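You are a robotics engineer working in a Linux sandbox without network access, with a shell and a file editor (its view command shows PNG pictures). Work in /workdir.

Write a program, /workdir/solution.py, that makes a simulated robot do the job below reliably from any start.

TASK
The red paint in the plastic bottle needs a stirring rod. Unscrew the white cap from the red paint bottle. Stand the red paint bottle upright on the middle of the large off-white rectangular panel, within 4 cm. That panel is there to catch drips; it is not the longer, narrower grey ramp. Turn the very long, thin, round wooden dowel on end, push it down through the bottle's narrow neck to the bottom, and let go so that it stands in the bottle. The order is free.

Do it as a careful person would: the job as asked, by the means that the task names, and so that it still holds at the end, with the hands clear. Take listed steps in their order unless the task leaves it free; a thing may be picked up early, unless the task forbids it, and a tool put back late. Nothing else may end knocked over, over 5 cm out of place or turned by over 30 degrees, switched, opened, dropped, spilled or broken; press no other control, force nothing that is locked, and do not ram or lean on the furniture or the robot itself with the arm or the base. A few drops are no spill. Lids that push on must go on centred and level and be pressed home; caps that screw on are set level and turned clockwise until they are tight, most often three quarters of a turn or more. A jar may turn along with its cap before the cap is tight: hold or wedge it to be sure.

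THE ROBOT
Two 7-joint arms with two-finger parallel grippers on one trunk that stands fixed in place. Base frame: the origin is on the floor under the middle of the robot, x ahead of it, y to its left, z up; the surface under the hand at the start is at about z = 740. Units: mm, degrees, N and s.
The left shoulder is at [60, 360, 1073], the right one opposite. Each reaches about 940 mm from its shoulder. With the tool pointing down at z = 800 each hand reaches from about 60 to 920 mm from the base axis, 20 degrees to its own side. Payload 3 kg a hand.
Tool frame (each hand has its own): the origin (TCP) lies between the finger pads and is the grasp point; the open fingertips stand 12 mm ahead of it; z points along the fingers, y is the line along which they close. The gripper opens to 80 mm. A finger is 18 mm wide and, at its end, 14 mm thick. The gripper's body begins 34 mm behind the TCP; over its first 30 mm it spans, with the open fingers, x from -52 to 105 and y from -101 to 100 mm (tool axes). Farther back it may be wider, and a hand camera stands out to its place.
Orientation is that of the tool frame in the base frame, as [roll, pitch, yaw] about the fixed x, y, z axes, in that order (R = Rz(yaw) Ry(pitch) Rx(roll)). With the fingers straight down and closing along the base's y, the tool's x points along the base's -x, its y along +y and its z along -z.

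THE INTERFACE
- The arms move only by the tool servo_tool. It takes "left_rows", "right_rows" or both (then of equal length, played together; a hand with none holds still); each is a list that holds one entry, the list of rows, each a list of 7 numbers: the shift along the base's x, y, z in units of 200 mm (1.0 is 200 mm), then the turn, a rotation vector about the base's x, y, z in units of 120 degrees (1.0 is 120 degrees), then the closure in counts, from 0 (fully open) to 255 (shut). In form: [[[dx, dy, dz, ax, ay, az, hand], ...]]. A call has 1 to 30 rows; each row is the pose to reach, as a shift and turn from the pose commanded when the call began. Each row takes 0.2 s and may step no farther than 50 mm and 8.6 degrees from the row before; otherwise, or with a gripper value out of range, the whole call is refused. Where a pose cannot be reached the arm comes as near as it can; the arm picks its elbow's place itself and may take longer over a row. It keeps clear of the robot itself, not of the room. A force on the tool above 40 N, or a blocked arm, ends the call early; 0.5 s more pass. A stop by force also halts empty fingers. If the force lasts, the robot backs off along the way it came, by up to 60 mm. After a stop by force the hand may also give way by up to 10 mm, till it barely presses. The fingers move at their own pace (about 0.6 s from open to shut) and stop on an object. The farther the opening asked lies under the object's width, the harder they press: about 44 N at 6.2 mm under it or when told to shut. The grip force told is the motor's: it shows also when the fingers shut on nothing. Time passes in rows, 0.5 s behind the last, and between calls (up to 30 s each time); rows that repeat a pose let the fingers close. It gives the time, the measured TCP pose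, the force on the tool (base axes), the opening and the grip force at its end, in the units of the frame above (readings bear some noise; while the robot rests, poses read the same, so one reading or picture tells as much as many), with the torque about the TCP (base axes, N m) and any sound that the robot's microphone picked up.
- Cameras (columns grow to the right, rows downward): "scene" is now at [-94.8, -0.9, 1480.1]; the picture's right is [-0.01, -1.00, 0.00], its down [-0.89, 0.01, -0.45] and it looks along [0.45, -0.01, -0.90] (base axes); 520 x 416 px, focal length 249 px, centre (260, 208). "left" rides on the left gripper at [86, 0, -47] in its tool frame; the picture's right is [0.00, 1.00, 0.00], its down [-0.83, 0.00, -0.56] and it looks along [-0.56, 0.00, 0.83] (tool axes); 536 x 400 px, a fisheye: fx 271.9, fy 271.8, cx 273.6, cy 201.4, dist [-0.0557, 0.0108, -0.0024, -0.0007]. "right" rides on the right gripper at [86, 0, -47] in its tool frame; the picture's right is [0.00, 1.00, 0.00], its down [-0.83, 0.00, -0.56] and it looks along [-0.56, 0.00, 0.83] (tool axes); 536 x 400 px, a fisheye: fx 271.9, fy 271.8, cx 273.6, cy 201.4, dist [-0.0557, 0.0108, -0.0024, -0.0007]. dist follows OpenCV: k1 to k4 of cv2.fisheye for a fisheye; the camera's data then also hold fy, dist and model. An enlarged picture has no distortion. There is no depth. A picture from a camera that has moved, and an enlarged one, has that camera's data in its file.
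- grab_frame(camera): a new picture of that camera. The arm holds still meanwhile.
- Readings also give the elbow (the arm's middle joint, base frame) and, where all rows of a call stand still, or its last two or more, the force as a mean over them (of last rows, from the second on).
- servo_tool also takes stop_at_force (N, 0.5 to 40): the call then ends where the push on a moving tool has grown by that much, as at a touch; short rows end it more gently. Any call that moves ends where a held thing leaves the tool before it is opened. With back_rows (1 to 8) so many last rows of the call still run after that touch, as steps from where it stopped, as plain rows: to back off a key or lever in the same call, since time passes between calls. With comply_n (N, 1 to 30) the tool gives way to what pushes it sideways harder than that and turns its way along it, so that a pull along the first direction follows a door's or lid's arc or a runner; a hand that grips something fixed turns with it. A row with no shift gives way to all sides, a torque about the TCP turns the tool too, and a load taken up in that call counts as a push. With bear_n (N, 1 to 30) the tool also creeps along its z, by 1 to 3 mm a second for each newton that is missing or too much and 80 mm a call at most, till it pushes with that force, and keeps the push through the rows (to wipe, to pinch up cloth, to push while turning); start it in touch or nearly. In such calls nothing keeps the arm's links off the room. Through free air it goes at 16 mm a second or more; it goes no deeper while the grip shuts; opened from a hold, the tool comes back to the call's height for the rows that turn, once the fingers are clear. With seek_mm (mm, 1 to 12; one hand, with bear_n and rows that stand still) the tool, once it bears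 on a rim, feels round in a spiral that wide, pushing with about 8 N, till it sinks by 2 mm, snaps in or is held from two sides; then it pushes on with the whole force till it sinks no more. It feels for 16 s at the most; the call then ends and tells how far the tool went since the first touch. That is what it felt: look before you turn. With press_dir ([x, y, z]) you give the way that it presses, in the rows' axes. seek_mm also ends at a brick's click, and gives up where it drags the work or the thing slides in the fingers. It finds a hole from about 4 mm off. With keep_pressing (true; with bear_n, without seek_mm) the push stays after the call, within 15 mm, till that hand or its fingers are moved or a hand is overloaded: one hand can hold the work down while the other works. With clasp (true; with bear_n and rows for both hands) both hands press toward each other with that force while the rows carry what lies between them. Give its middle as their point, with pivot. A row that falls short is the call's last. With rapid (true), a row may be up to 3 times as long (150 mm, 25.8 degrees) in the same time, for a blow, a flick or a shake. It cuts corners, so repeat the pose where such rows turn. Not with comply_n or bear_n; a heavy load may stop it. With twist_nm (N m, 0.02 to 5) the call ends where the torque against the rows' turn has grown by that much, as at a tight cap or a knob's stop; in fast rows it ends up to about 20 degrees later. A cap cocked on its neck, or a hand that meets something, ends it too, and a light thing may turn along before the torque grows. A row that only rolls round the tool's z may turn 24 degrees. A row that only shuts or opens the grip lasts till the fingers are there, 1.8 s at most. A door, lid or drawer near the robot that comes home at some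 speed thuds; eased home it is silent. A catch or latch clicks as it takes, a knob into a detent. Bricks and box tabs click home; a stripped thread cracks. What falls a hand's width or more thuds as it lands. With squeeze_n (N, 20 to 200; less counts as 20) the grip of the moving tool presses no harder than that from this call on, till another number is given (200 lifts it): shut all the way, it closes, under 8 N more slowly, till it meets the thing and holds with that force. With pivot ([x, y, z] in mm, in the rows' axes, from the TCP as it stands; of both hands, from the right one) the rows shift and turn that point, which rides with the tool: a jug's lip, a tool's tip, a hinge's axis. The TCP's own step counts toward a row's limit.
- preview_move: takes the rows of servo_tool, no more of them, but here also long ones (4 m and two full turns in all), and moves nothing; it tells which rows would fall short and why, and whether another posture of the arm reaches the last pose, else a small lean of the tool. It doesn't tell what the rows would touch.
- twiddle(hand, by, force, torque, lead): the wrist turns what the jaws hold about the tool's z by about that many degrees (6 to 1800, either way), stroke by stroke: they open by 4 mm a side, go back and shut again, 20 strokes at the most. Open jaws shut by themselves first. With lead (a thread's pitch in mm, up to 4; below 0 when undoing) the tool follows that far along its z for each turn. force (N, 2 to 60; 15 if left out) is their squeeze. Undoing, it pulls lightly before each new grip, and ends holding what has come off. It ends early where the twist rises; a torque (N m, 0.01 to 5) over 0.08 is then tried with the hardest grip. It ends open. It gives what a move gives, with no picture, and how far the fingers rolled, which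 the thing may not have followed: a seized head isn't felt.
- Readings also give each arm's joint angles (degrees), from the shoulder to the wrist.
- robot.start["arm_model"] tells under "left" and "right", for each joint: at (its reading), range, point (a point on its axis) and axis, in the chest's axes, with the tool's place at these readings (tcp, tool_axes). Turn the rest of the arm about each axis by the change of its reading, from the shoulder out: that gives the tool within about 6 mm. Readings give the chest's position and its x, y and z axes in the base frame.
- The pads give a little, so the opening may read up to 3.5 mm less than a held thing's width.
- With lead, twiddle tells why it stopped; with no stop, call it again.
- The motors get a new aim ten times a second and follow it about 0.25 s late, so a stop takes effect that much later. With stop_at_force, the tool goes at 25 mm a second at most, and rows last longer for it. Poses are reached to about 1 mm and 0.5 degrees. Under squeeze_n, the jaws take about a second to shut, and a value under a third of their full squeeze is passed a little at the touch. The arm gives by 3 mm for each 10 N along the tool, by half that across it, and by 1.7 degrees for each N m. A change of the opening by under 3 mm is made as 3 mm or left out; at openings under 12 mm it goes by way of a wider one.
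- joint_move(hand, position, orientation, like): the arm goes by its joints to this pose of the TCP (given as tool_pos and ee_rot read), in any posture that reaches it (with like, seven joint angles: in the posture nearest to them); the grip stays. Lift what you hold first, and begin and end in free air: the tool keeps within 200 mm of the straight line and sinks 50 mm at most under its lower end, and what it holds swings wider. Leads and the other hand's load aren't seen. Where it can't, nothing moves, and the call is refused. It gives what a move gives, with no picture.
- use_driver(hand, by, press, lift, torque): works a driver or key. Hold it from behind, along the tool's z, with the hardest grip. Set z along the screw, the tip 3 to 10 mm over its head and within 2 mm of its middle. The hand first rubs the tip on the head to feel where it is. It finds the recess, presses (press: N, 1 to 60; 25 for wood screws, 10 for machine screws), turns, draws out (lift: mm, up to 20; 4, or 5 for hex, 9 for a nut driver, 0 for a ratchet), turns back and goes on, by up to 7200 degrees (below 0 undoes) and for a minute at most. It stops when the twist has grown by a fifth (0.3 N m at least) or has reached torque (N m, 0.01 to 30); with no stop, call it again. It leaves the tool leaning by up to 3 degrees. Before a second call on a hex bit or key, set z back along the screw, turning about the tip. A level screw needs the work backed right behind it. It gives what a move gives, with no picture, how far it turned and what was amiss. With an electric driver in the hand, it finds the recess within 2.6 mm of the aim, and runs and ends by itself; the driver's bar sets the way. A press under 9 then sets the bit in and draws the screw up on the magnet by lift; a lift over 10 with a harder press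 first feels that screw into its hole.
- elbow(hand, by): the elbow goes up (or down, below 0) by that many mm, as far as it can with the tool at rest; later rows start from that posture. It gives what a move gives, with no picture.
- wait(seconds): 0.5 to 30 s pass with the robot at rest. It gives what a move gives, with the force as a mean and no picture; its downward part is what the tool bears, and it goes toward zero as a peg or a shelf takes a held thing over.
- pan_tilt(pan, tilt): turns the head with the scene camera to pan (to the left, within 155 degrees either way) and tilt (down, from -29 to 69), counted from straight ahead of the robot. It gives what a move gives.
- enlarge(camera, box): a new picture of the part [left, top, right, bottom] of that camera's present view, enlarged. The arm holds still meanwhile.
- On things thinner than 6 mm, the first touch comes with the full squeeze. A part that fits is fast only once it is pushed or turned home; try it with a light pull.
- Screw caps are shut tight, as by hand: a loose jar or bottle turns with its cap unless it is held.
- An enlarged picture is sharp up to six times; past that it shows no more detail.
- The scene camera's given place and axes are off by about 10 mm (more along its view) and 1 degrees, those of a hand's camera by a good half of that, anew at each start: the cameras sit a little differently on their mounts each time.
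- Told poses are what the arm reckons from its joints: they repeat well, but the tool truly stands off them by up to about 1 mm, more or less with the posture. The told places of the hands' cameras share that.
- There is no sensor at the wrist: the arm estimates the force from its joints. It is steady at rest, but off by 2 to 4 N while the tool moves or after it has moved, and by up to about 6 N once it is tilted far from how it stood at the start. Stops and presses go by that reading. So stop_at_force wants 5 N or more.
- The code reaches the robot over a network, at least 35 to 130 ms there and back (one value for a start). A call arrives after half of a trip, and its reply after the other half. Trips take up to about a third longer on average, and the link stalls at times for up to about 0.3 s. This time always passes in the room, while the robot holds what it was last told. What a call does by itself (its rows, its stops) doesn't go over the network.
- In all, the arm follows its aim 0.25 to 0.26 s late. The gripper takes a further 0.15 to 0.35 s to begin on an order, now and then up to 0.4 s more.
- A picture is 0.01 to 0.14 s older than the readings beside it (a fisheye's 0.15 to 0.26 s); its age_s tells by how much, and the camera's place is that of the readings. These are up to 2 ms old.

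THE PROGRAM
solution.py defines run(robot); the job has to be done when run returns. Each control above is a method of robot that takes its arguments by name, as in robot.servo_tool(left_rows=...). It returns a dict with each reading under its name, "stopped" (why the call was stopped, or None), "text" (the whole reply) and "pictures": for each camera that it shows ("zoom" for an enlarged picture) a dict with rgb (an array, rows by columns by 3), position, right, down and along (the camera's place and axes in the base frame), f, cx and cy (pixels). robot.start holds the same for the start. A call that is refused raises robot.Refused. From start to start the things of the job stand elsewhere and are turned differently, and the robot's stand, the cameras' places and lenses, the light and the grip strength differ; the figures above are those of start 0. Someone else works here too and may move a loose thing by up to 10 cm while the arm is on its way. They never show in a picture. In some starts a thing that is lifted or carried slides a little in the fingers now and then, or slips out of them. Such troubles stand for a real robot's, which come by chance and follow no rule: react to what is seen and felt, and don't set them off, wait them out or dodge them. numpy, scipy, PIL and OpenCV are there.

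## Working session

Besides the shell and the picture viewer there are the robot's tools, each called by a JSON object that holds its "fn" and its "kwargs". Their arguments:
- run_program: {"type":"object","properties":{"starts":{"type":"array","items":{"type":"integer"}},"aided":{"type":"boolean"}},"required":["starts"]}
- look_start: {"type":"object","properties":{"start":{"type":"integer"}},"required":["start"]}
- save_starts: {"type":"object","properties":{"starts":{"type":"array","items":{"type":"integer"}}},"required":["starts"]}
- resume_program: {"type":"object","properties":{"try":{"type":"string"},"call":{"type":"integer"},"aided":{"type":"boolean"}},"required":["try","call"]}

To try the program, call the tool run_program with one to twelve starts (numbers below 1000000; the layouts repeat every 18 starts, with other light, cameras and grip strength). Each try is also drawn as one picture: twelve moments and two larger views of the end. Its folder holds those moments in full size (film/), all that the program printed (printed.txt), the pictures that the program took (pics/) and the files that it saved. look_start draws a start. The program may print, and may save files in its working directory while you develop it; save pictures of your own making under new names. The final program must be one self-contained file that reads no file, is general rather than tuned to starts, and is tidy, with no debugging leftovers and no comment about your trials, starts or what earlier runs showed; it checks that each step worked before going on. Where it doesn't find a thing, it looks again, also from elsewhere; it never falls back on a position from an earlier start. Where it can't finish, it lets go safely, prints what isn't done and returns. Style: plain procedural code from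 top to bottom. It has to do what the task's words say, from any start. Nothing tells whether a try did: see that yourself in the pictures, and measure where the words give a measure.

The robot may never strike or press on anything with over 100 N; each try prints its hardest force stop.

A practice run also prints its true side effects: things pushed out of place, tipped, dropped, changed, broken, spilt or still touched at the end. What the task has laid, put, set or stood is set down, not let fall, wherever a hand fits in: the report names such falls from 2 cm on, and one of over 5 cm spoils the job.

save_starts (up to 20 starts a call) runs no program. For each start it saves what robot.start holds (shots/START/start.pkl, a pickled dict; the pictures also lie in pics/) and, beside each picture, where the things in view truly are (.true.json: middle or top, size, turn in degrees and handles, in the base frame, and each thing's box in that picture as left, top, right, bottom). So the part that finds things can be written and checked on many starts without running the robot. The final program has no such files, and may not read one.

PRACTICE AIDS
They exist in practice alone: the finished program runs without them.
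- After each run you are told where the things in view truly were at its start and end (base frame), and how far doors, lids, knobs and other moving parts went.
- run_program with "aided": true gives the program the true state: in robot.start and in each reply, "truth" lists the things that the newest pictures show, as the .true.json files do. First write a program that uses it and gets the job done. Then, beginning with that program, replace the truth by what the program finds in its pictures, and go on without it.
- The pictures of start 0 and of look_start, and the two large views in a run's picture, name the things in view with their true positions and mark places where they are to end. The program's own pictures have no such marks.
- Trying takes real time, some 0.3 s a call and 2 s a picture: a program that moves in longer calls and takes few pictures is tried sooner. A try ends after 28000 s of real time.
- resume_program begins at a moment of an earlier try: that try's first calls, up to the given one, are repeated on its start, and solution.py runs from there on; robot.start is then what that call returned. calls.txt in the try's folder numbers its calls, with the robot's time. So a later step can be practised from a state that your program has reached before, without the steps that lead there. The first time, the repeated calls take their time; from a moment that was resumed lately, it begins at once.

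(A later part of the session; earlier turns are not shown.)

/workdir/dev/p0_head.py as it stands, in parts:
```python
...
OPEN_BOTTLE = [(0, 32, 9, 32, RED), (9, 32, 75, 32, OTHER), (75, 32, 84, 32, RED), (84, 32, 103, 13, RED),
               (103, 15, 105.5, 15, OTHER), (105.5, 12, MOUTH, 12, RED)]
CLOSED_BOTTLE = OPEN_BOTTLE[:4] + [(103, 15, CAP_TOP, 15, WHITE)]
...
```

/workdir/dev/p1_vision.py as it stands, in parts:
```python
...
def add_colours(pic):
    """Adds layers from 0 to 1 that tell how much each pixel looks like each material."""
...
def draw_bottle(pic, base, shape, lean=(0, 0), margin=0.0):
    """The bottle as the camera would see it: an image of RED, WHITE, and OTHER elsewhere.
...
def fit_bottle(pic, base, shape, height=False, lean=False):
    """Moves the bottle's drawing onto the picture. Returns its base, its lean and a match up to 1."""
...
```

View /tmp/a.png

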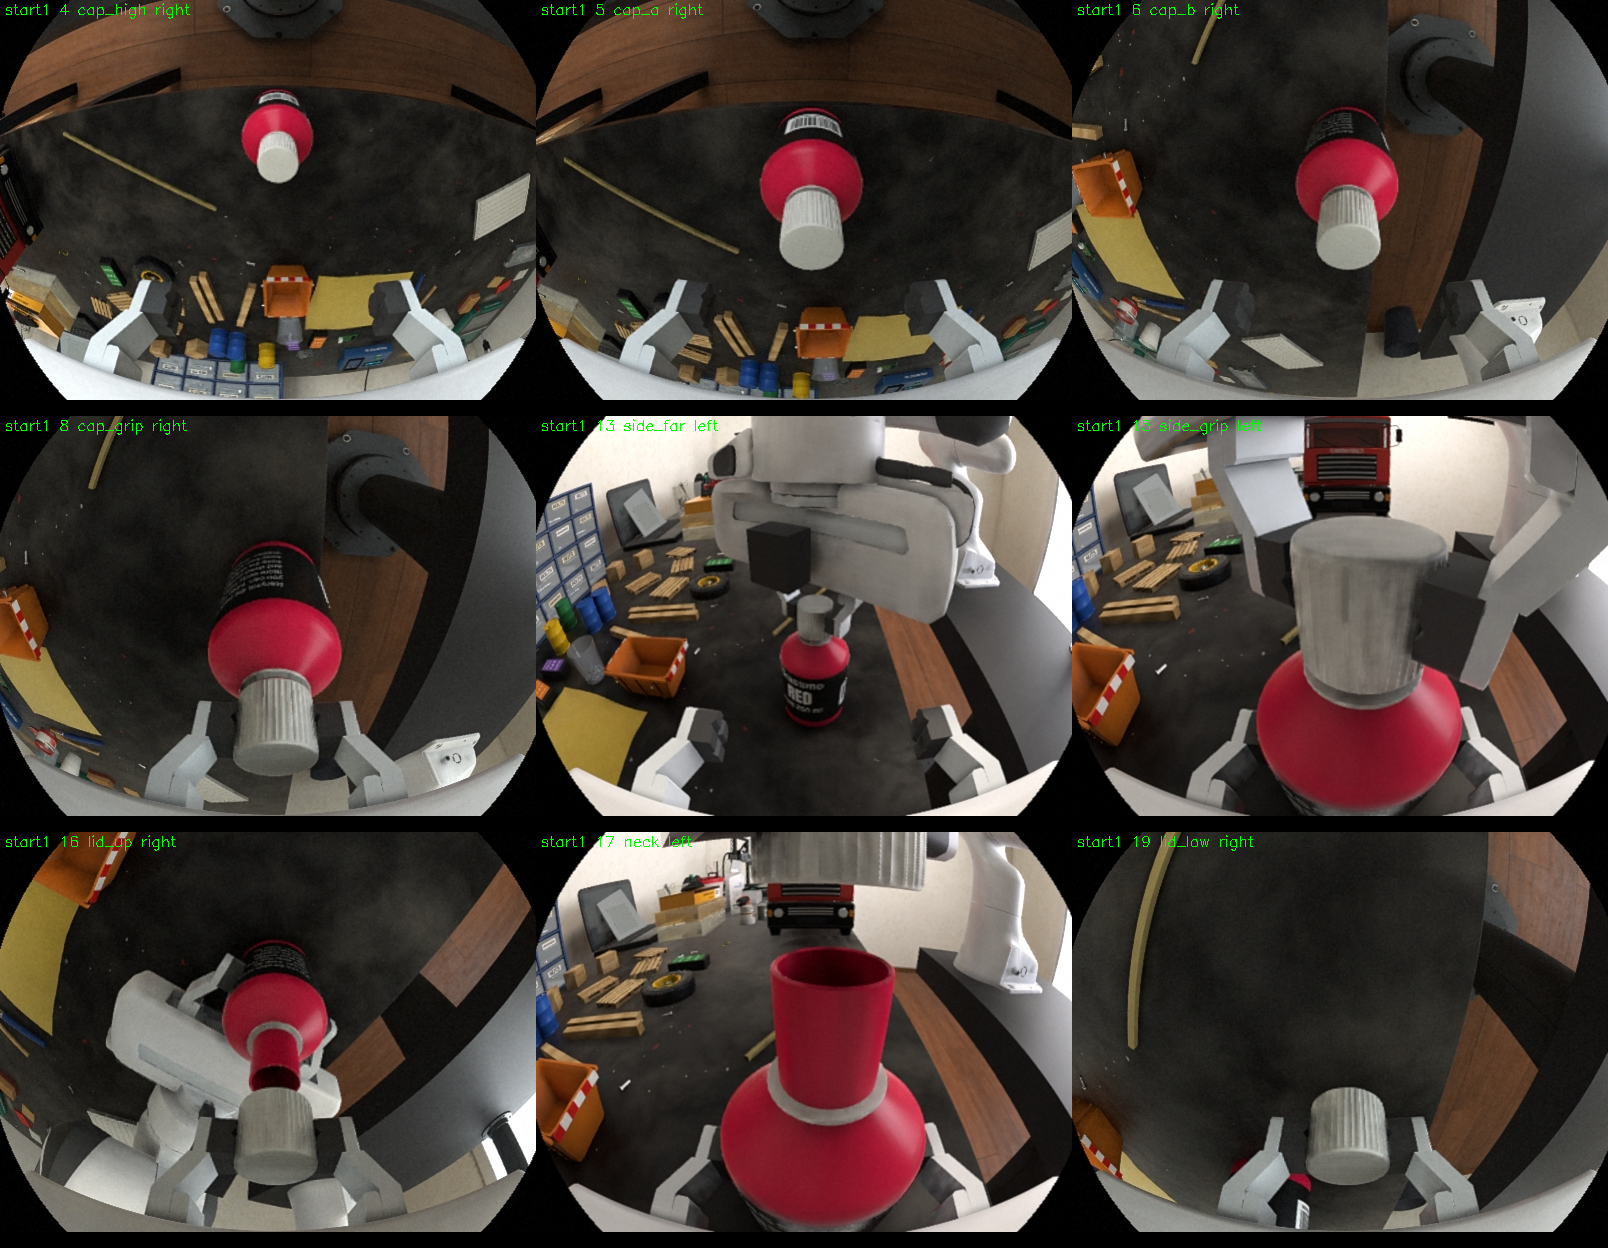

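View /tmp/b.png

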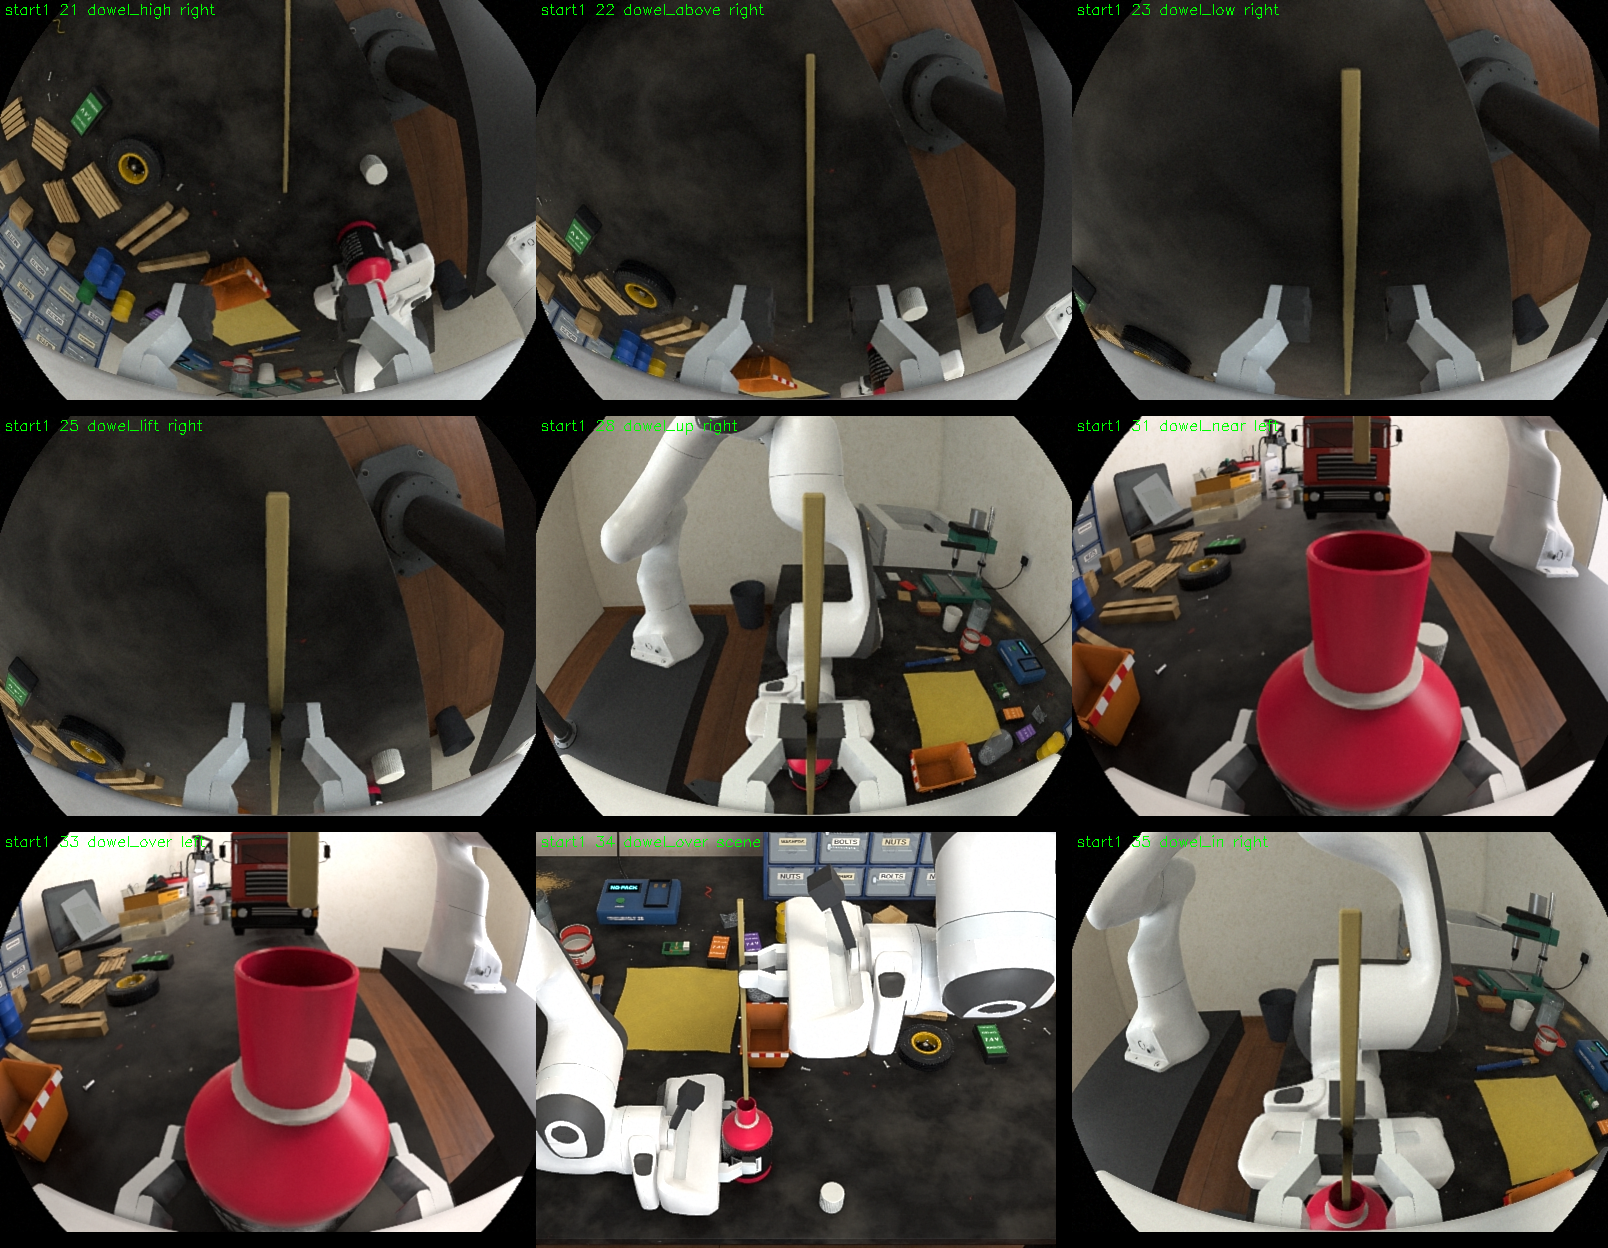

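```bash
cd /workdir/dev; cat > t2.py <<'E'
exec(open('p0_head.py').read()+open('p1_vision.py').read())
import pickle,json,time,sys
np.set_printoptions(precision=1,suppress=True,linewidth=170)
ims=[]
for s in (1,4,13,15):
    L=pickle.load(open(f'../runs/012_start{s}/log.pkl','rb'))
    for i,l in enumerate(L):
        if l['tag'] not in ('cap_high','cap_a','cap_b','cap_down','cap_grip','cap_lift','cap_carry','cap_set','side_far','neck','lid_up','carry','set','end') or l['cam']=='scene': continue
        if s==13 and i>12: break
        T={t['name']:t for t in l['truth']}
        if 'red paint bottle' not in T: continue
        tb=np.array(T['red paint bottle']['centre'])-[0,0,66.5]
        p=add_colours(l['pic']); h=l['cam']
        R=Rotation.from_euler('xyz',l['st'][h+'_ee_rot'],degrees=True).as_matrix()
        shape=OPEN_BOTTLE if l['tag'] in('neck','lid_up','carry','set','end') else CLOSED_BOTTLE
        t0=time.time()
        b,ln,m=fit_bottle(p,tb+[2,2,0],shape,height=l['tag'] not in('cap_high','cap_a','cap_b','side_far'))
        b2,ln2,m2=fit_bottle(p,tb+[2,2,0],shape,height=True)
        print(s,i,l['tag'],h,'err tool',R.T@(b-tb),'m %.2f'%m,'| with height',R.T@(b2-tb),'%.2f'%m2,'%.2fs'%(time.time()-t0))
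        if s==1 and i in(5,8,13,16,17,45):
            im=p['rgb'].copy(); d=draw_bottle(p,b2,shape)
            e=cv2.morphologyEx(d,cv2.MORPH_GRADIENT,np.ones((2,2),np.uint8))>0; im[e]=(0,255,0); ims.append(im)
cv2.imwrite('/tmp/a.png',np.vstack([np.hstack(ims[:3]),np.hstack(ims[3:6])])[...,::-1])
E
python3 t2.py
```

```text
1 4 cap_high right err tool [-2.  3. -0.] m 0.87 | with height [-3.1  3.3  4.5] 0.94 0.59s
1 5 cap_a right err tool [-2.7  2.   0. ] m 0.85 | with height [-4.9  1.8  4. ] 0.95 0.55s
1 6 cap_b right err tool [-2.   0.3  0. ] m 0.81 | with height [-4.3  0.2  5.1] 0.92 0.63s
1 7 cap_down right err tool [-5.5  0.4  4.8] m 0.91 | with height [-5.5  0.4  4.8] 0.91 0.93s
1 8 cap_grip right err tool [-5.6  0.4  4.8] m 0.85 | with height [-5.6  0.4  4.8] 0.85 0.91s
1 9 cap_lift right err tool [-5.5  0.4  5.4] m 0.80 | with height [-5.5  0.4  5.4] 0.80 0.88s
1 10 cap_carry right err tool [-4.7  0.2  4.9] m 0.89 | with height [-4.7  0.2  4.9] 0.89 0.89s
1 11 cap_set right err tool [-5.   0.9  5.6] m 0.90 | with height [-5.   0.9  5.6] 0.90 0.83s
1 12 cap_b right err tool [-1.2  0.  -0. ] m 0.83 | with height [-3.4  0.2  4.5] 0.93 0.58s
1 13 side_far left err tool [ 0.   3.7 -1. ] m 0.31 | with height [-11.9   3.9   9. ] 0.46 0.76s
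1 16 lid_up right err tool [-5.3  0.4  9.5] m 0.72 | with height [-5.3  0.4  9.5] 0.72 1.01s
1 17 neck left err tool [-8.1  4.4  1.9] m 0.88 | with height [-8.1  4.4  1.9] 0.88 1.00s
1 37 carry left err tool [-7.9  4.1  1.9] m 0.85 | with height [-7.9  4.1  1.9] 0.85 1.04s
1 38 carry left err tool [-8.3  4.4  1.7] m 0.84 | with height [-8.3  4.4  1.7] 0.84 1.04s
1 39 carry left err tool [-7.5  4.3  1.8] m 0.83 | with height [-7.5  4.3  1.8] 0.83 0.98s
1 40 carry left err tool [-8.1  3.9  1.9] m 0.83 | with height [-8.1  3.9  1.9] 0.83 0.89s
1 41 carry left err tool [-8.6  4.8  2.4] m 0.82 | with height [-8.6  4.8  2.4] 0.82 0.94s
1 42 carry left err tool [-7.9  4.4  1.9] m 0.81 | with height [-7.9  4.4  1.9] 0.81 1.09s
1 43 carry left err tool [-9.   4.4  2.4] m 0.82 | with height [-9.   4.4  2.4] 0.82 1.06s
1 44 set left err tool [-9.1  4.1  1.9] m 0.85 | with height [-9.1  4.1  1.9] 0.85 0.94s
1 45 end left err tool [-11.8   3.9   6.6] m 0.70 | with height [-11.8   3.9   6.6] 0.70 1.22s
4 4 cap_high right err tool [-3.5 -4.3 -0. ] m 0.78 | with height [-5.9 -4.4  8.5] 0.91 0.77s
4 5 cap_a right err tool [-2.  -6.2 -0. ] m 0.72 | with height [-5.5 -6.4  9. ] 0.94 0.72s
4 6 cap_b right err tool [ 0.  -6.5  0. ] m 0.68 | with height [-3.9 -6.3 10.1] 0.91 0.65s
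4 7 cap_down right err tool [-4.5 -6.8 10. ] m 0.77 | with height [-4.5 -6.8 10. ] 0.77 0.88s
4 8 cap_grip right err tool [-5.6 -7.1 11.3] m 0.76 | with height [-5.6 -7.1 11.3] 0.76 0.80s
4 9 cap_lift right err tool [-5.8 -6.4 12. ] m 0.77 | with height [-5.8 -6.4 12. ] 0.77 0.96s
4 10 cap_carry right err tool [-5.6 -6.6 10.8] m 0.81 | with height [-5.6 -6.6 10.8] 0.81 0.89s
4 11 cap_carry right err tool [-4.7 -7.3  9.5] m 0.87 | with height [-4.7 -7.3  9.5] 0.87 1.00s
4 12 cap_set right err tool [-5.1 -7.3 10.3] m 0.91 | with height [-5.1 -7.3 10.3] 0.91 0.93s
4 13 cap_b right err tool [-0.8 -6.   0. ] m 0.79 | with height [-2.9 -6.2  6.3] 0.90 0.62s
4 14 side_far left err tool [-0.  -6.7  2.5] m 0.29 | with height [ 2.4 -6.3  0.3] 0.29 0.66s
4 17 lid_up right err tool [-5.3 -6.  13.7] m 0.72 | with height [-5.3 -6.  13.7] 0.72 1.19s
4 18 neck left err tool [ 7.7 -4.7 -9.3] m 0.92 | with height [ 7.7 -4.7 -9.3] 0.92 1.01s
4 41 carry left err tool [ 8.5 -4.4 -9.3] m 0.93 | with height [ 8.5 -4.4 -9.3] 0.93 0.86s
4 42 carry left err tool [ 8.  -4.7 -9.1] m 0.92 | with height [ 8.  -4.7 -9.1] 0.92 0.87s
4 43 carry left err tool [ 7.1 -4.4 -8.4] m 0.92 | with height [ 7.1 -4.4 -8.4] 0.92 0.95s
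4 44 set left err tool [ 7.1 -4.2 -8.6] m 0.93 | with height [ 7.1 -4.2 -8.6] 0.93 0.93s
4 45 end left err tool [ 5.9 -5.4 -3.4] m 0.74 | with height [ 5.9 -5.4 -3.4] 0.74 0.90s
13 4 cap_high left err tool [-1.7 -5.3 -0. ] m 0.81 | with height [-4.3 -5.3  7.3] 0.91 0.67s
13 5 cap_a left err tool [-1.  -3.9  0. ] m 0.79 | with height [-4.1 -4.   6.8] 0.95 0.62s
13 6 cap_b left err tool [-2.7 -3.  -0. ] m 0.65 | with height [-5.8 -3.2  8.2] 0.83 0.72s
13 7 cap_down left err tool [-7.4 -3.7  7.5] m 0.64 | with height [-7.4 -3.7  7.5] 0.64 0.93s
13 8 cap_grip left err tool [-7.4 -3.5  9.7] m 0.59 | with height [-7.4 -3.5  9.7] 0.59 1.10s
13 9 cap_lift left err tool [-7.5 -3.3  8.8] m 0.61 | with height [-7.5 -3.3  8.8] 0.61 0.92s
13 10 cap_carry left err tool [-5.8 -2.1  6.8] m 0.92 | with height [-5.8 -2.1  6.8] 0.92 0.93s
13 11 cap_carry left err tool [-3.9 -1.1  8. ] m 0.95 | with height [-3.9 -1.1  8. ] 0.95 0.91s
13 12 cap_carry left err tool [-3.2  3.4  9.8] m 0.04 | with height [-3.2  3.4  9.8] 0.04 0.92s
15 4 cap_high right err tool [3.5 1.5 0. ] m 0.92 | with height [ 6.7  1.4 -9.8] 0.90 0.66s
15 5 cap_a right err tool [5.5 0.5 0. ] m 0.96 | with height [ 8.4  0.9 -6.6] 0.95 0.77s
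15 6 cap_b right err tool [ 3.5  1.5 -0. ] m 0.92 | with height [ 6.   1.6 -6.3] 0.92 0.56s
15 7 cap_down right err tool [ 5.3  1.9 -7.8] m 0.88 | with height [ 5.3  1.9 -7.8] 0.88 0.78s
15 8 cap_grip right err tool [ 4.9  2.1 -5.9] m 0.82 | with height [ 4.9  2.1 -5.9] 0.82 0.78s
15 9 cap_lift right err tool [ 5.2  2.4 -6.2] m 0.80 | with height [ 5.2  2.4 -6.2] 0.80 0.83s
15 10 cap_carry right err tool [ 4.9  1.6 -6.4] m 0.82 | with height [ 4.9  1.6 -6.4] 0.82 0.74s
15 11 cap_carry right err tool [ 5.2  1.6 -7.5] m 0.89 | with height [ 5.2  1.6 -7.5] 0.89 1.16s
15 12 cap_carry right err tool [ 6.3  1.9 -7. ] m 0.91 | with height [ 6.3  1.9 -7. ] 0.91 0.66s
15 13 cap_set right err tool [ 6.   1.6 -6.7] m 0.90 | with height [ 6.   1.6 -6.7] 0.90 0.80s
15 14 cap_b right err tool [ 2.5  2.  -0. ] m 0.93 | with height [ 6.6  2.2 -7.8] 0.93 0.89s
15 15 side_far left err tool [ 0.  4. -0.] m 0.35 | with height [-2.9  4.   2.6] 0.37 0.61s
15 18 lid_up right err tool [ 5.1 -0.4 -2.9] m 0.74 | with height [ 5.1 -0.4 -2.9] 0.74 1.02s
15 19 neck left err tool [-0.5  3.7 -4.8] m 0.91 | with height [-0.5  3.7 -4.8] 0.91 0.87s
15 39 carry left err tool [-0.3  4.4 -4.8] m 0.89 | with height [-0.3  4.4 -4.8] 0.89 1.07s
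15 40 carry left err tool [-0.4  4.9 -4.5] m 0.89 | with height [-0.4  4.9 -4.5] 0.89 0.93s
15 41 carry left err tool [-1.   5.3 -4.3] m 0.89 | with height [-1.   5.3 -4.3] 0.89 0.97s
15 42 carry left err tool [-0.3  4.3 -3.9] m 0.89 | with height [-0.3  4.3 -3.9] 0.89 0.81s
15 43 carry left err tool [-0.5  4.6 -4.4] m 0.88 | with height [-0.5  4.6 -4.4] 0.88 0.91s
15 44 carry left err tool [-0.6  4.8 -4.3] m 0.87 | with height [-0.6  4.8 -4.3] 0.87 0.91s
15 45 carry left err tool [-0.4  4.9 -3.8] m 0.84 | with height [-0.4  4.9 -3.8] 0.84 0.93s
15 46 set left err tool [-1.1  4.4 -4.2] m 0.84 | with height [-1.1  4.4 -4.2] 0.84 0.92s
15 47 end left err tool [-5.   3.   1.7] m 0.71 | with height [-5.   3.   1.7] 0.71 0.76s
```

View /tmp/a.png

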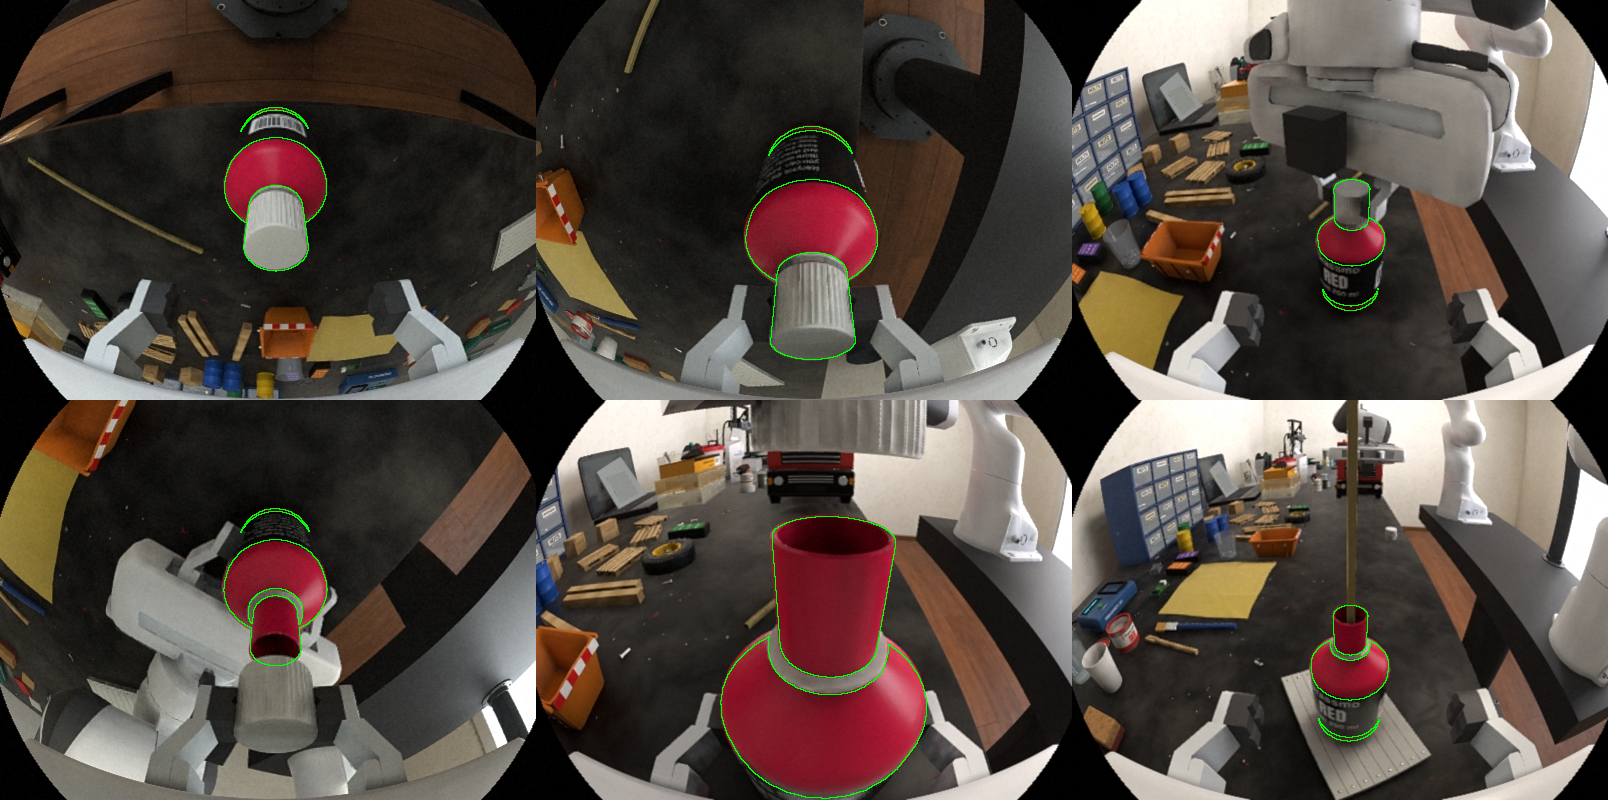

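```bash
cd /workdir/dev; cat > t3.py <<'E'
exec(open('p0_head.py').read()+open('p1_vision.py').read())
import pickle,json
np.set_printoptions(precision=1,suppress=True,linewidth=170)
ims=[]
for s in (1,4,15):
    L=pickle.load(open(f'../runs/012_start{s}/log.pkl','rb'))
    row=[]
    for l in L:
        if l['cam']=='left' and l['tag'] in('dowel_up','dowel_near','dowel_over'):
            row.append(cv2.resize(l['pic']['rgb'][:170,170:380],None,fx=2.5,fy=2.5,interpolation=cv2.INTER_NEAREST))
    ims.append(np.hstack(row))
cv2.imwrite('/tmp/a.png',np.vstack(ims)[...,::-1])
for s in range(18):
    T={t['name']:t for t in json.load(open(f'../shots/{s}/pics/000_scene.true.json'))['things']}
    print(s,'bottle',T['lid']['centre'][:2],'panel',T['spare floor panel']['centre'][:2],T['spare floor panel']['yaw'],'dowel',T['wooden dowel']['centre'][:2],[ (k,v['centre'],v.get('size')) for k,v in T.items() if 'truck' in k or 'cab' in k][:1] if s<3 else '')
print([(k,v['centre'],v.get('size')) for k,v in T.items()])
E
python3 t3.py
```

```text
0 bottle [396.0, 56.0] panel [472.0, 371.0] -19.0 dowel [450.0, -222.0] []
1 bottle [334.0, -14.0] panel [465.0, 433.0] -65.0 dowel [400.0, -222.0] []
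2 bottle [481.0, 37.0] panel [492.0, 364.0] -66.0 dowel [450.0, -222.0] []
3 bottle [401.0, 151.0] panel [465.0, 431.0] -24.0 dowel [450.0, -172.0] 
4 bottle [567.0, -95.0] panel [435.0, 119.0] -74.0 dowel [450.0, -272.0] 
5 bottle [412.0, 50.0] panel [476.0, 311.0] 21.0 dowel [450.0, -222.0] 
6 bottle [568.0, 34.0] panel [455.0, 440.0] 146.0 dowel [450.0, -272.0] 
7 bottle [454.0, 20.0] panel [496.0, 521.0] -42.0 dowel [500.0, -172.0] 
8 bottle [564.0, -103.0] panel [414.0, 382.0] -178.0 dowel [450.0, -272.0] 
9 bottle [415.0, 277.0] panel [456.0, 525.0] 139.0 dowel [450.0, -222.0] 
10 bottle [534.0, 103.0] panel [465.0, 285.0] -127.0 dowel [450.0, -222.0] 
11 bottle [578.0, 136.0] panel [509.0, 434.0] 58.0 dowel [500.0, -222.0] 
12 bottle [547.0, 92.0] panel [531.0, 474.0] -3.0 dowel [500.0, -272.0] 
13 bottle [512.0, 330.0] panel [479.0, 492.0] -139.0 dowel [500.0, -172.0] 
14 bottle [540.0, 173.0] panel [508.0, 571.0] 123.0 dowel [450.0, -172.0] 
15 bottle [630.0, -131.0] panel [464.0, 434.0] -109.0 dowel [500.0, -272.0] 
16 bottle [441.0, 38.0] panel [475.0, 386.0] -82.0 dowel [450.0, -222.0] 
17 bottle [582.0, 156.0] panel [410.0, 251.0] -82.0 dowel [450.0, -172.0] 
[('red paint bottle', [582.0, 156.0, 806.0], [64.0, 64.0, 133.0]), ('spare floor panel', [410.0, 251.0, 744.0], [160.0, 100.0, 8.0]), ('wooden dowel', [450.0, -172.0, 742.0], [5.0, 5.0, 281.0]), ('lid', [582.0, 156.0, 862.0], [30.0, 30.0, 28.0]), ('paint brush', [764.0, 341.0, 745.0], [158.0, 18.0, 12.0])]
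```

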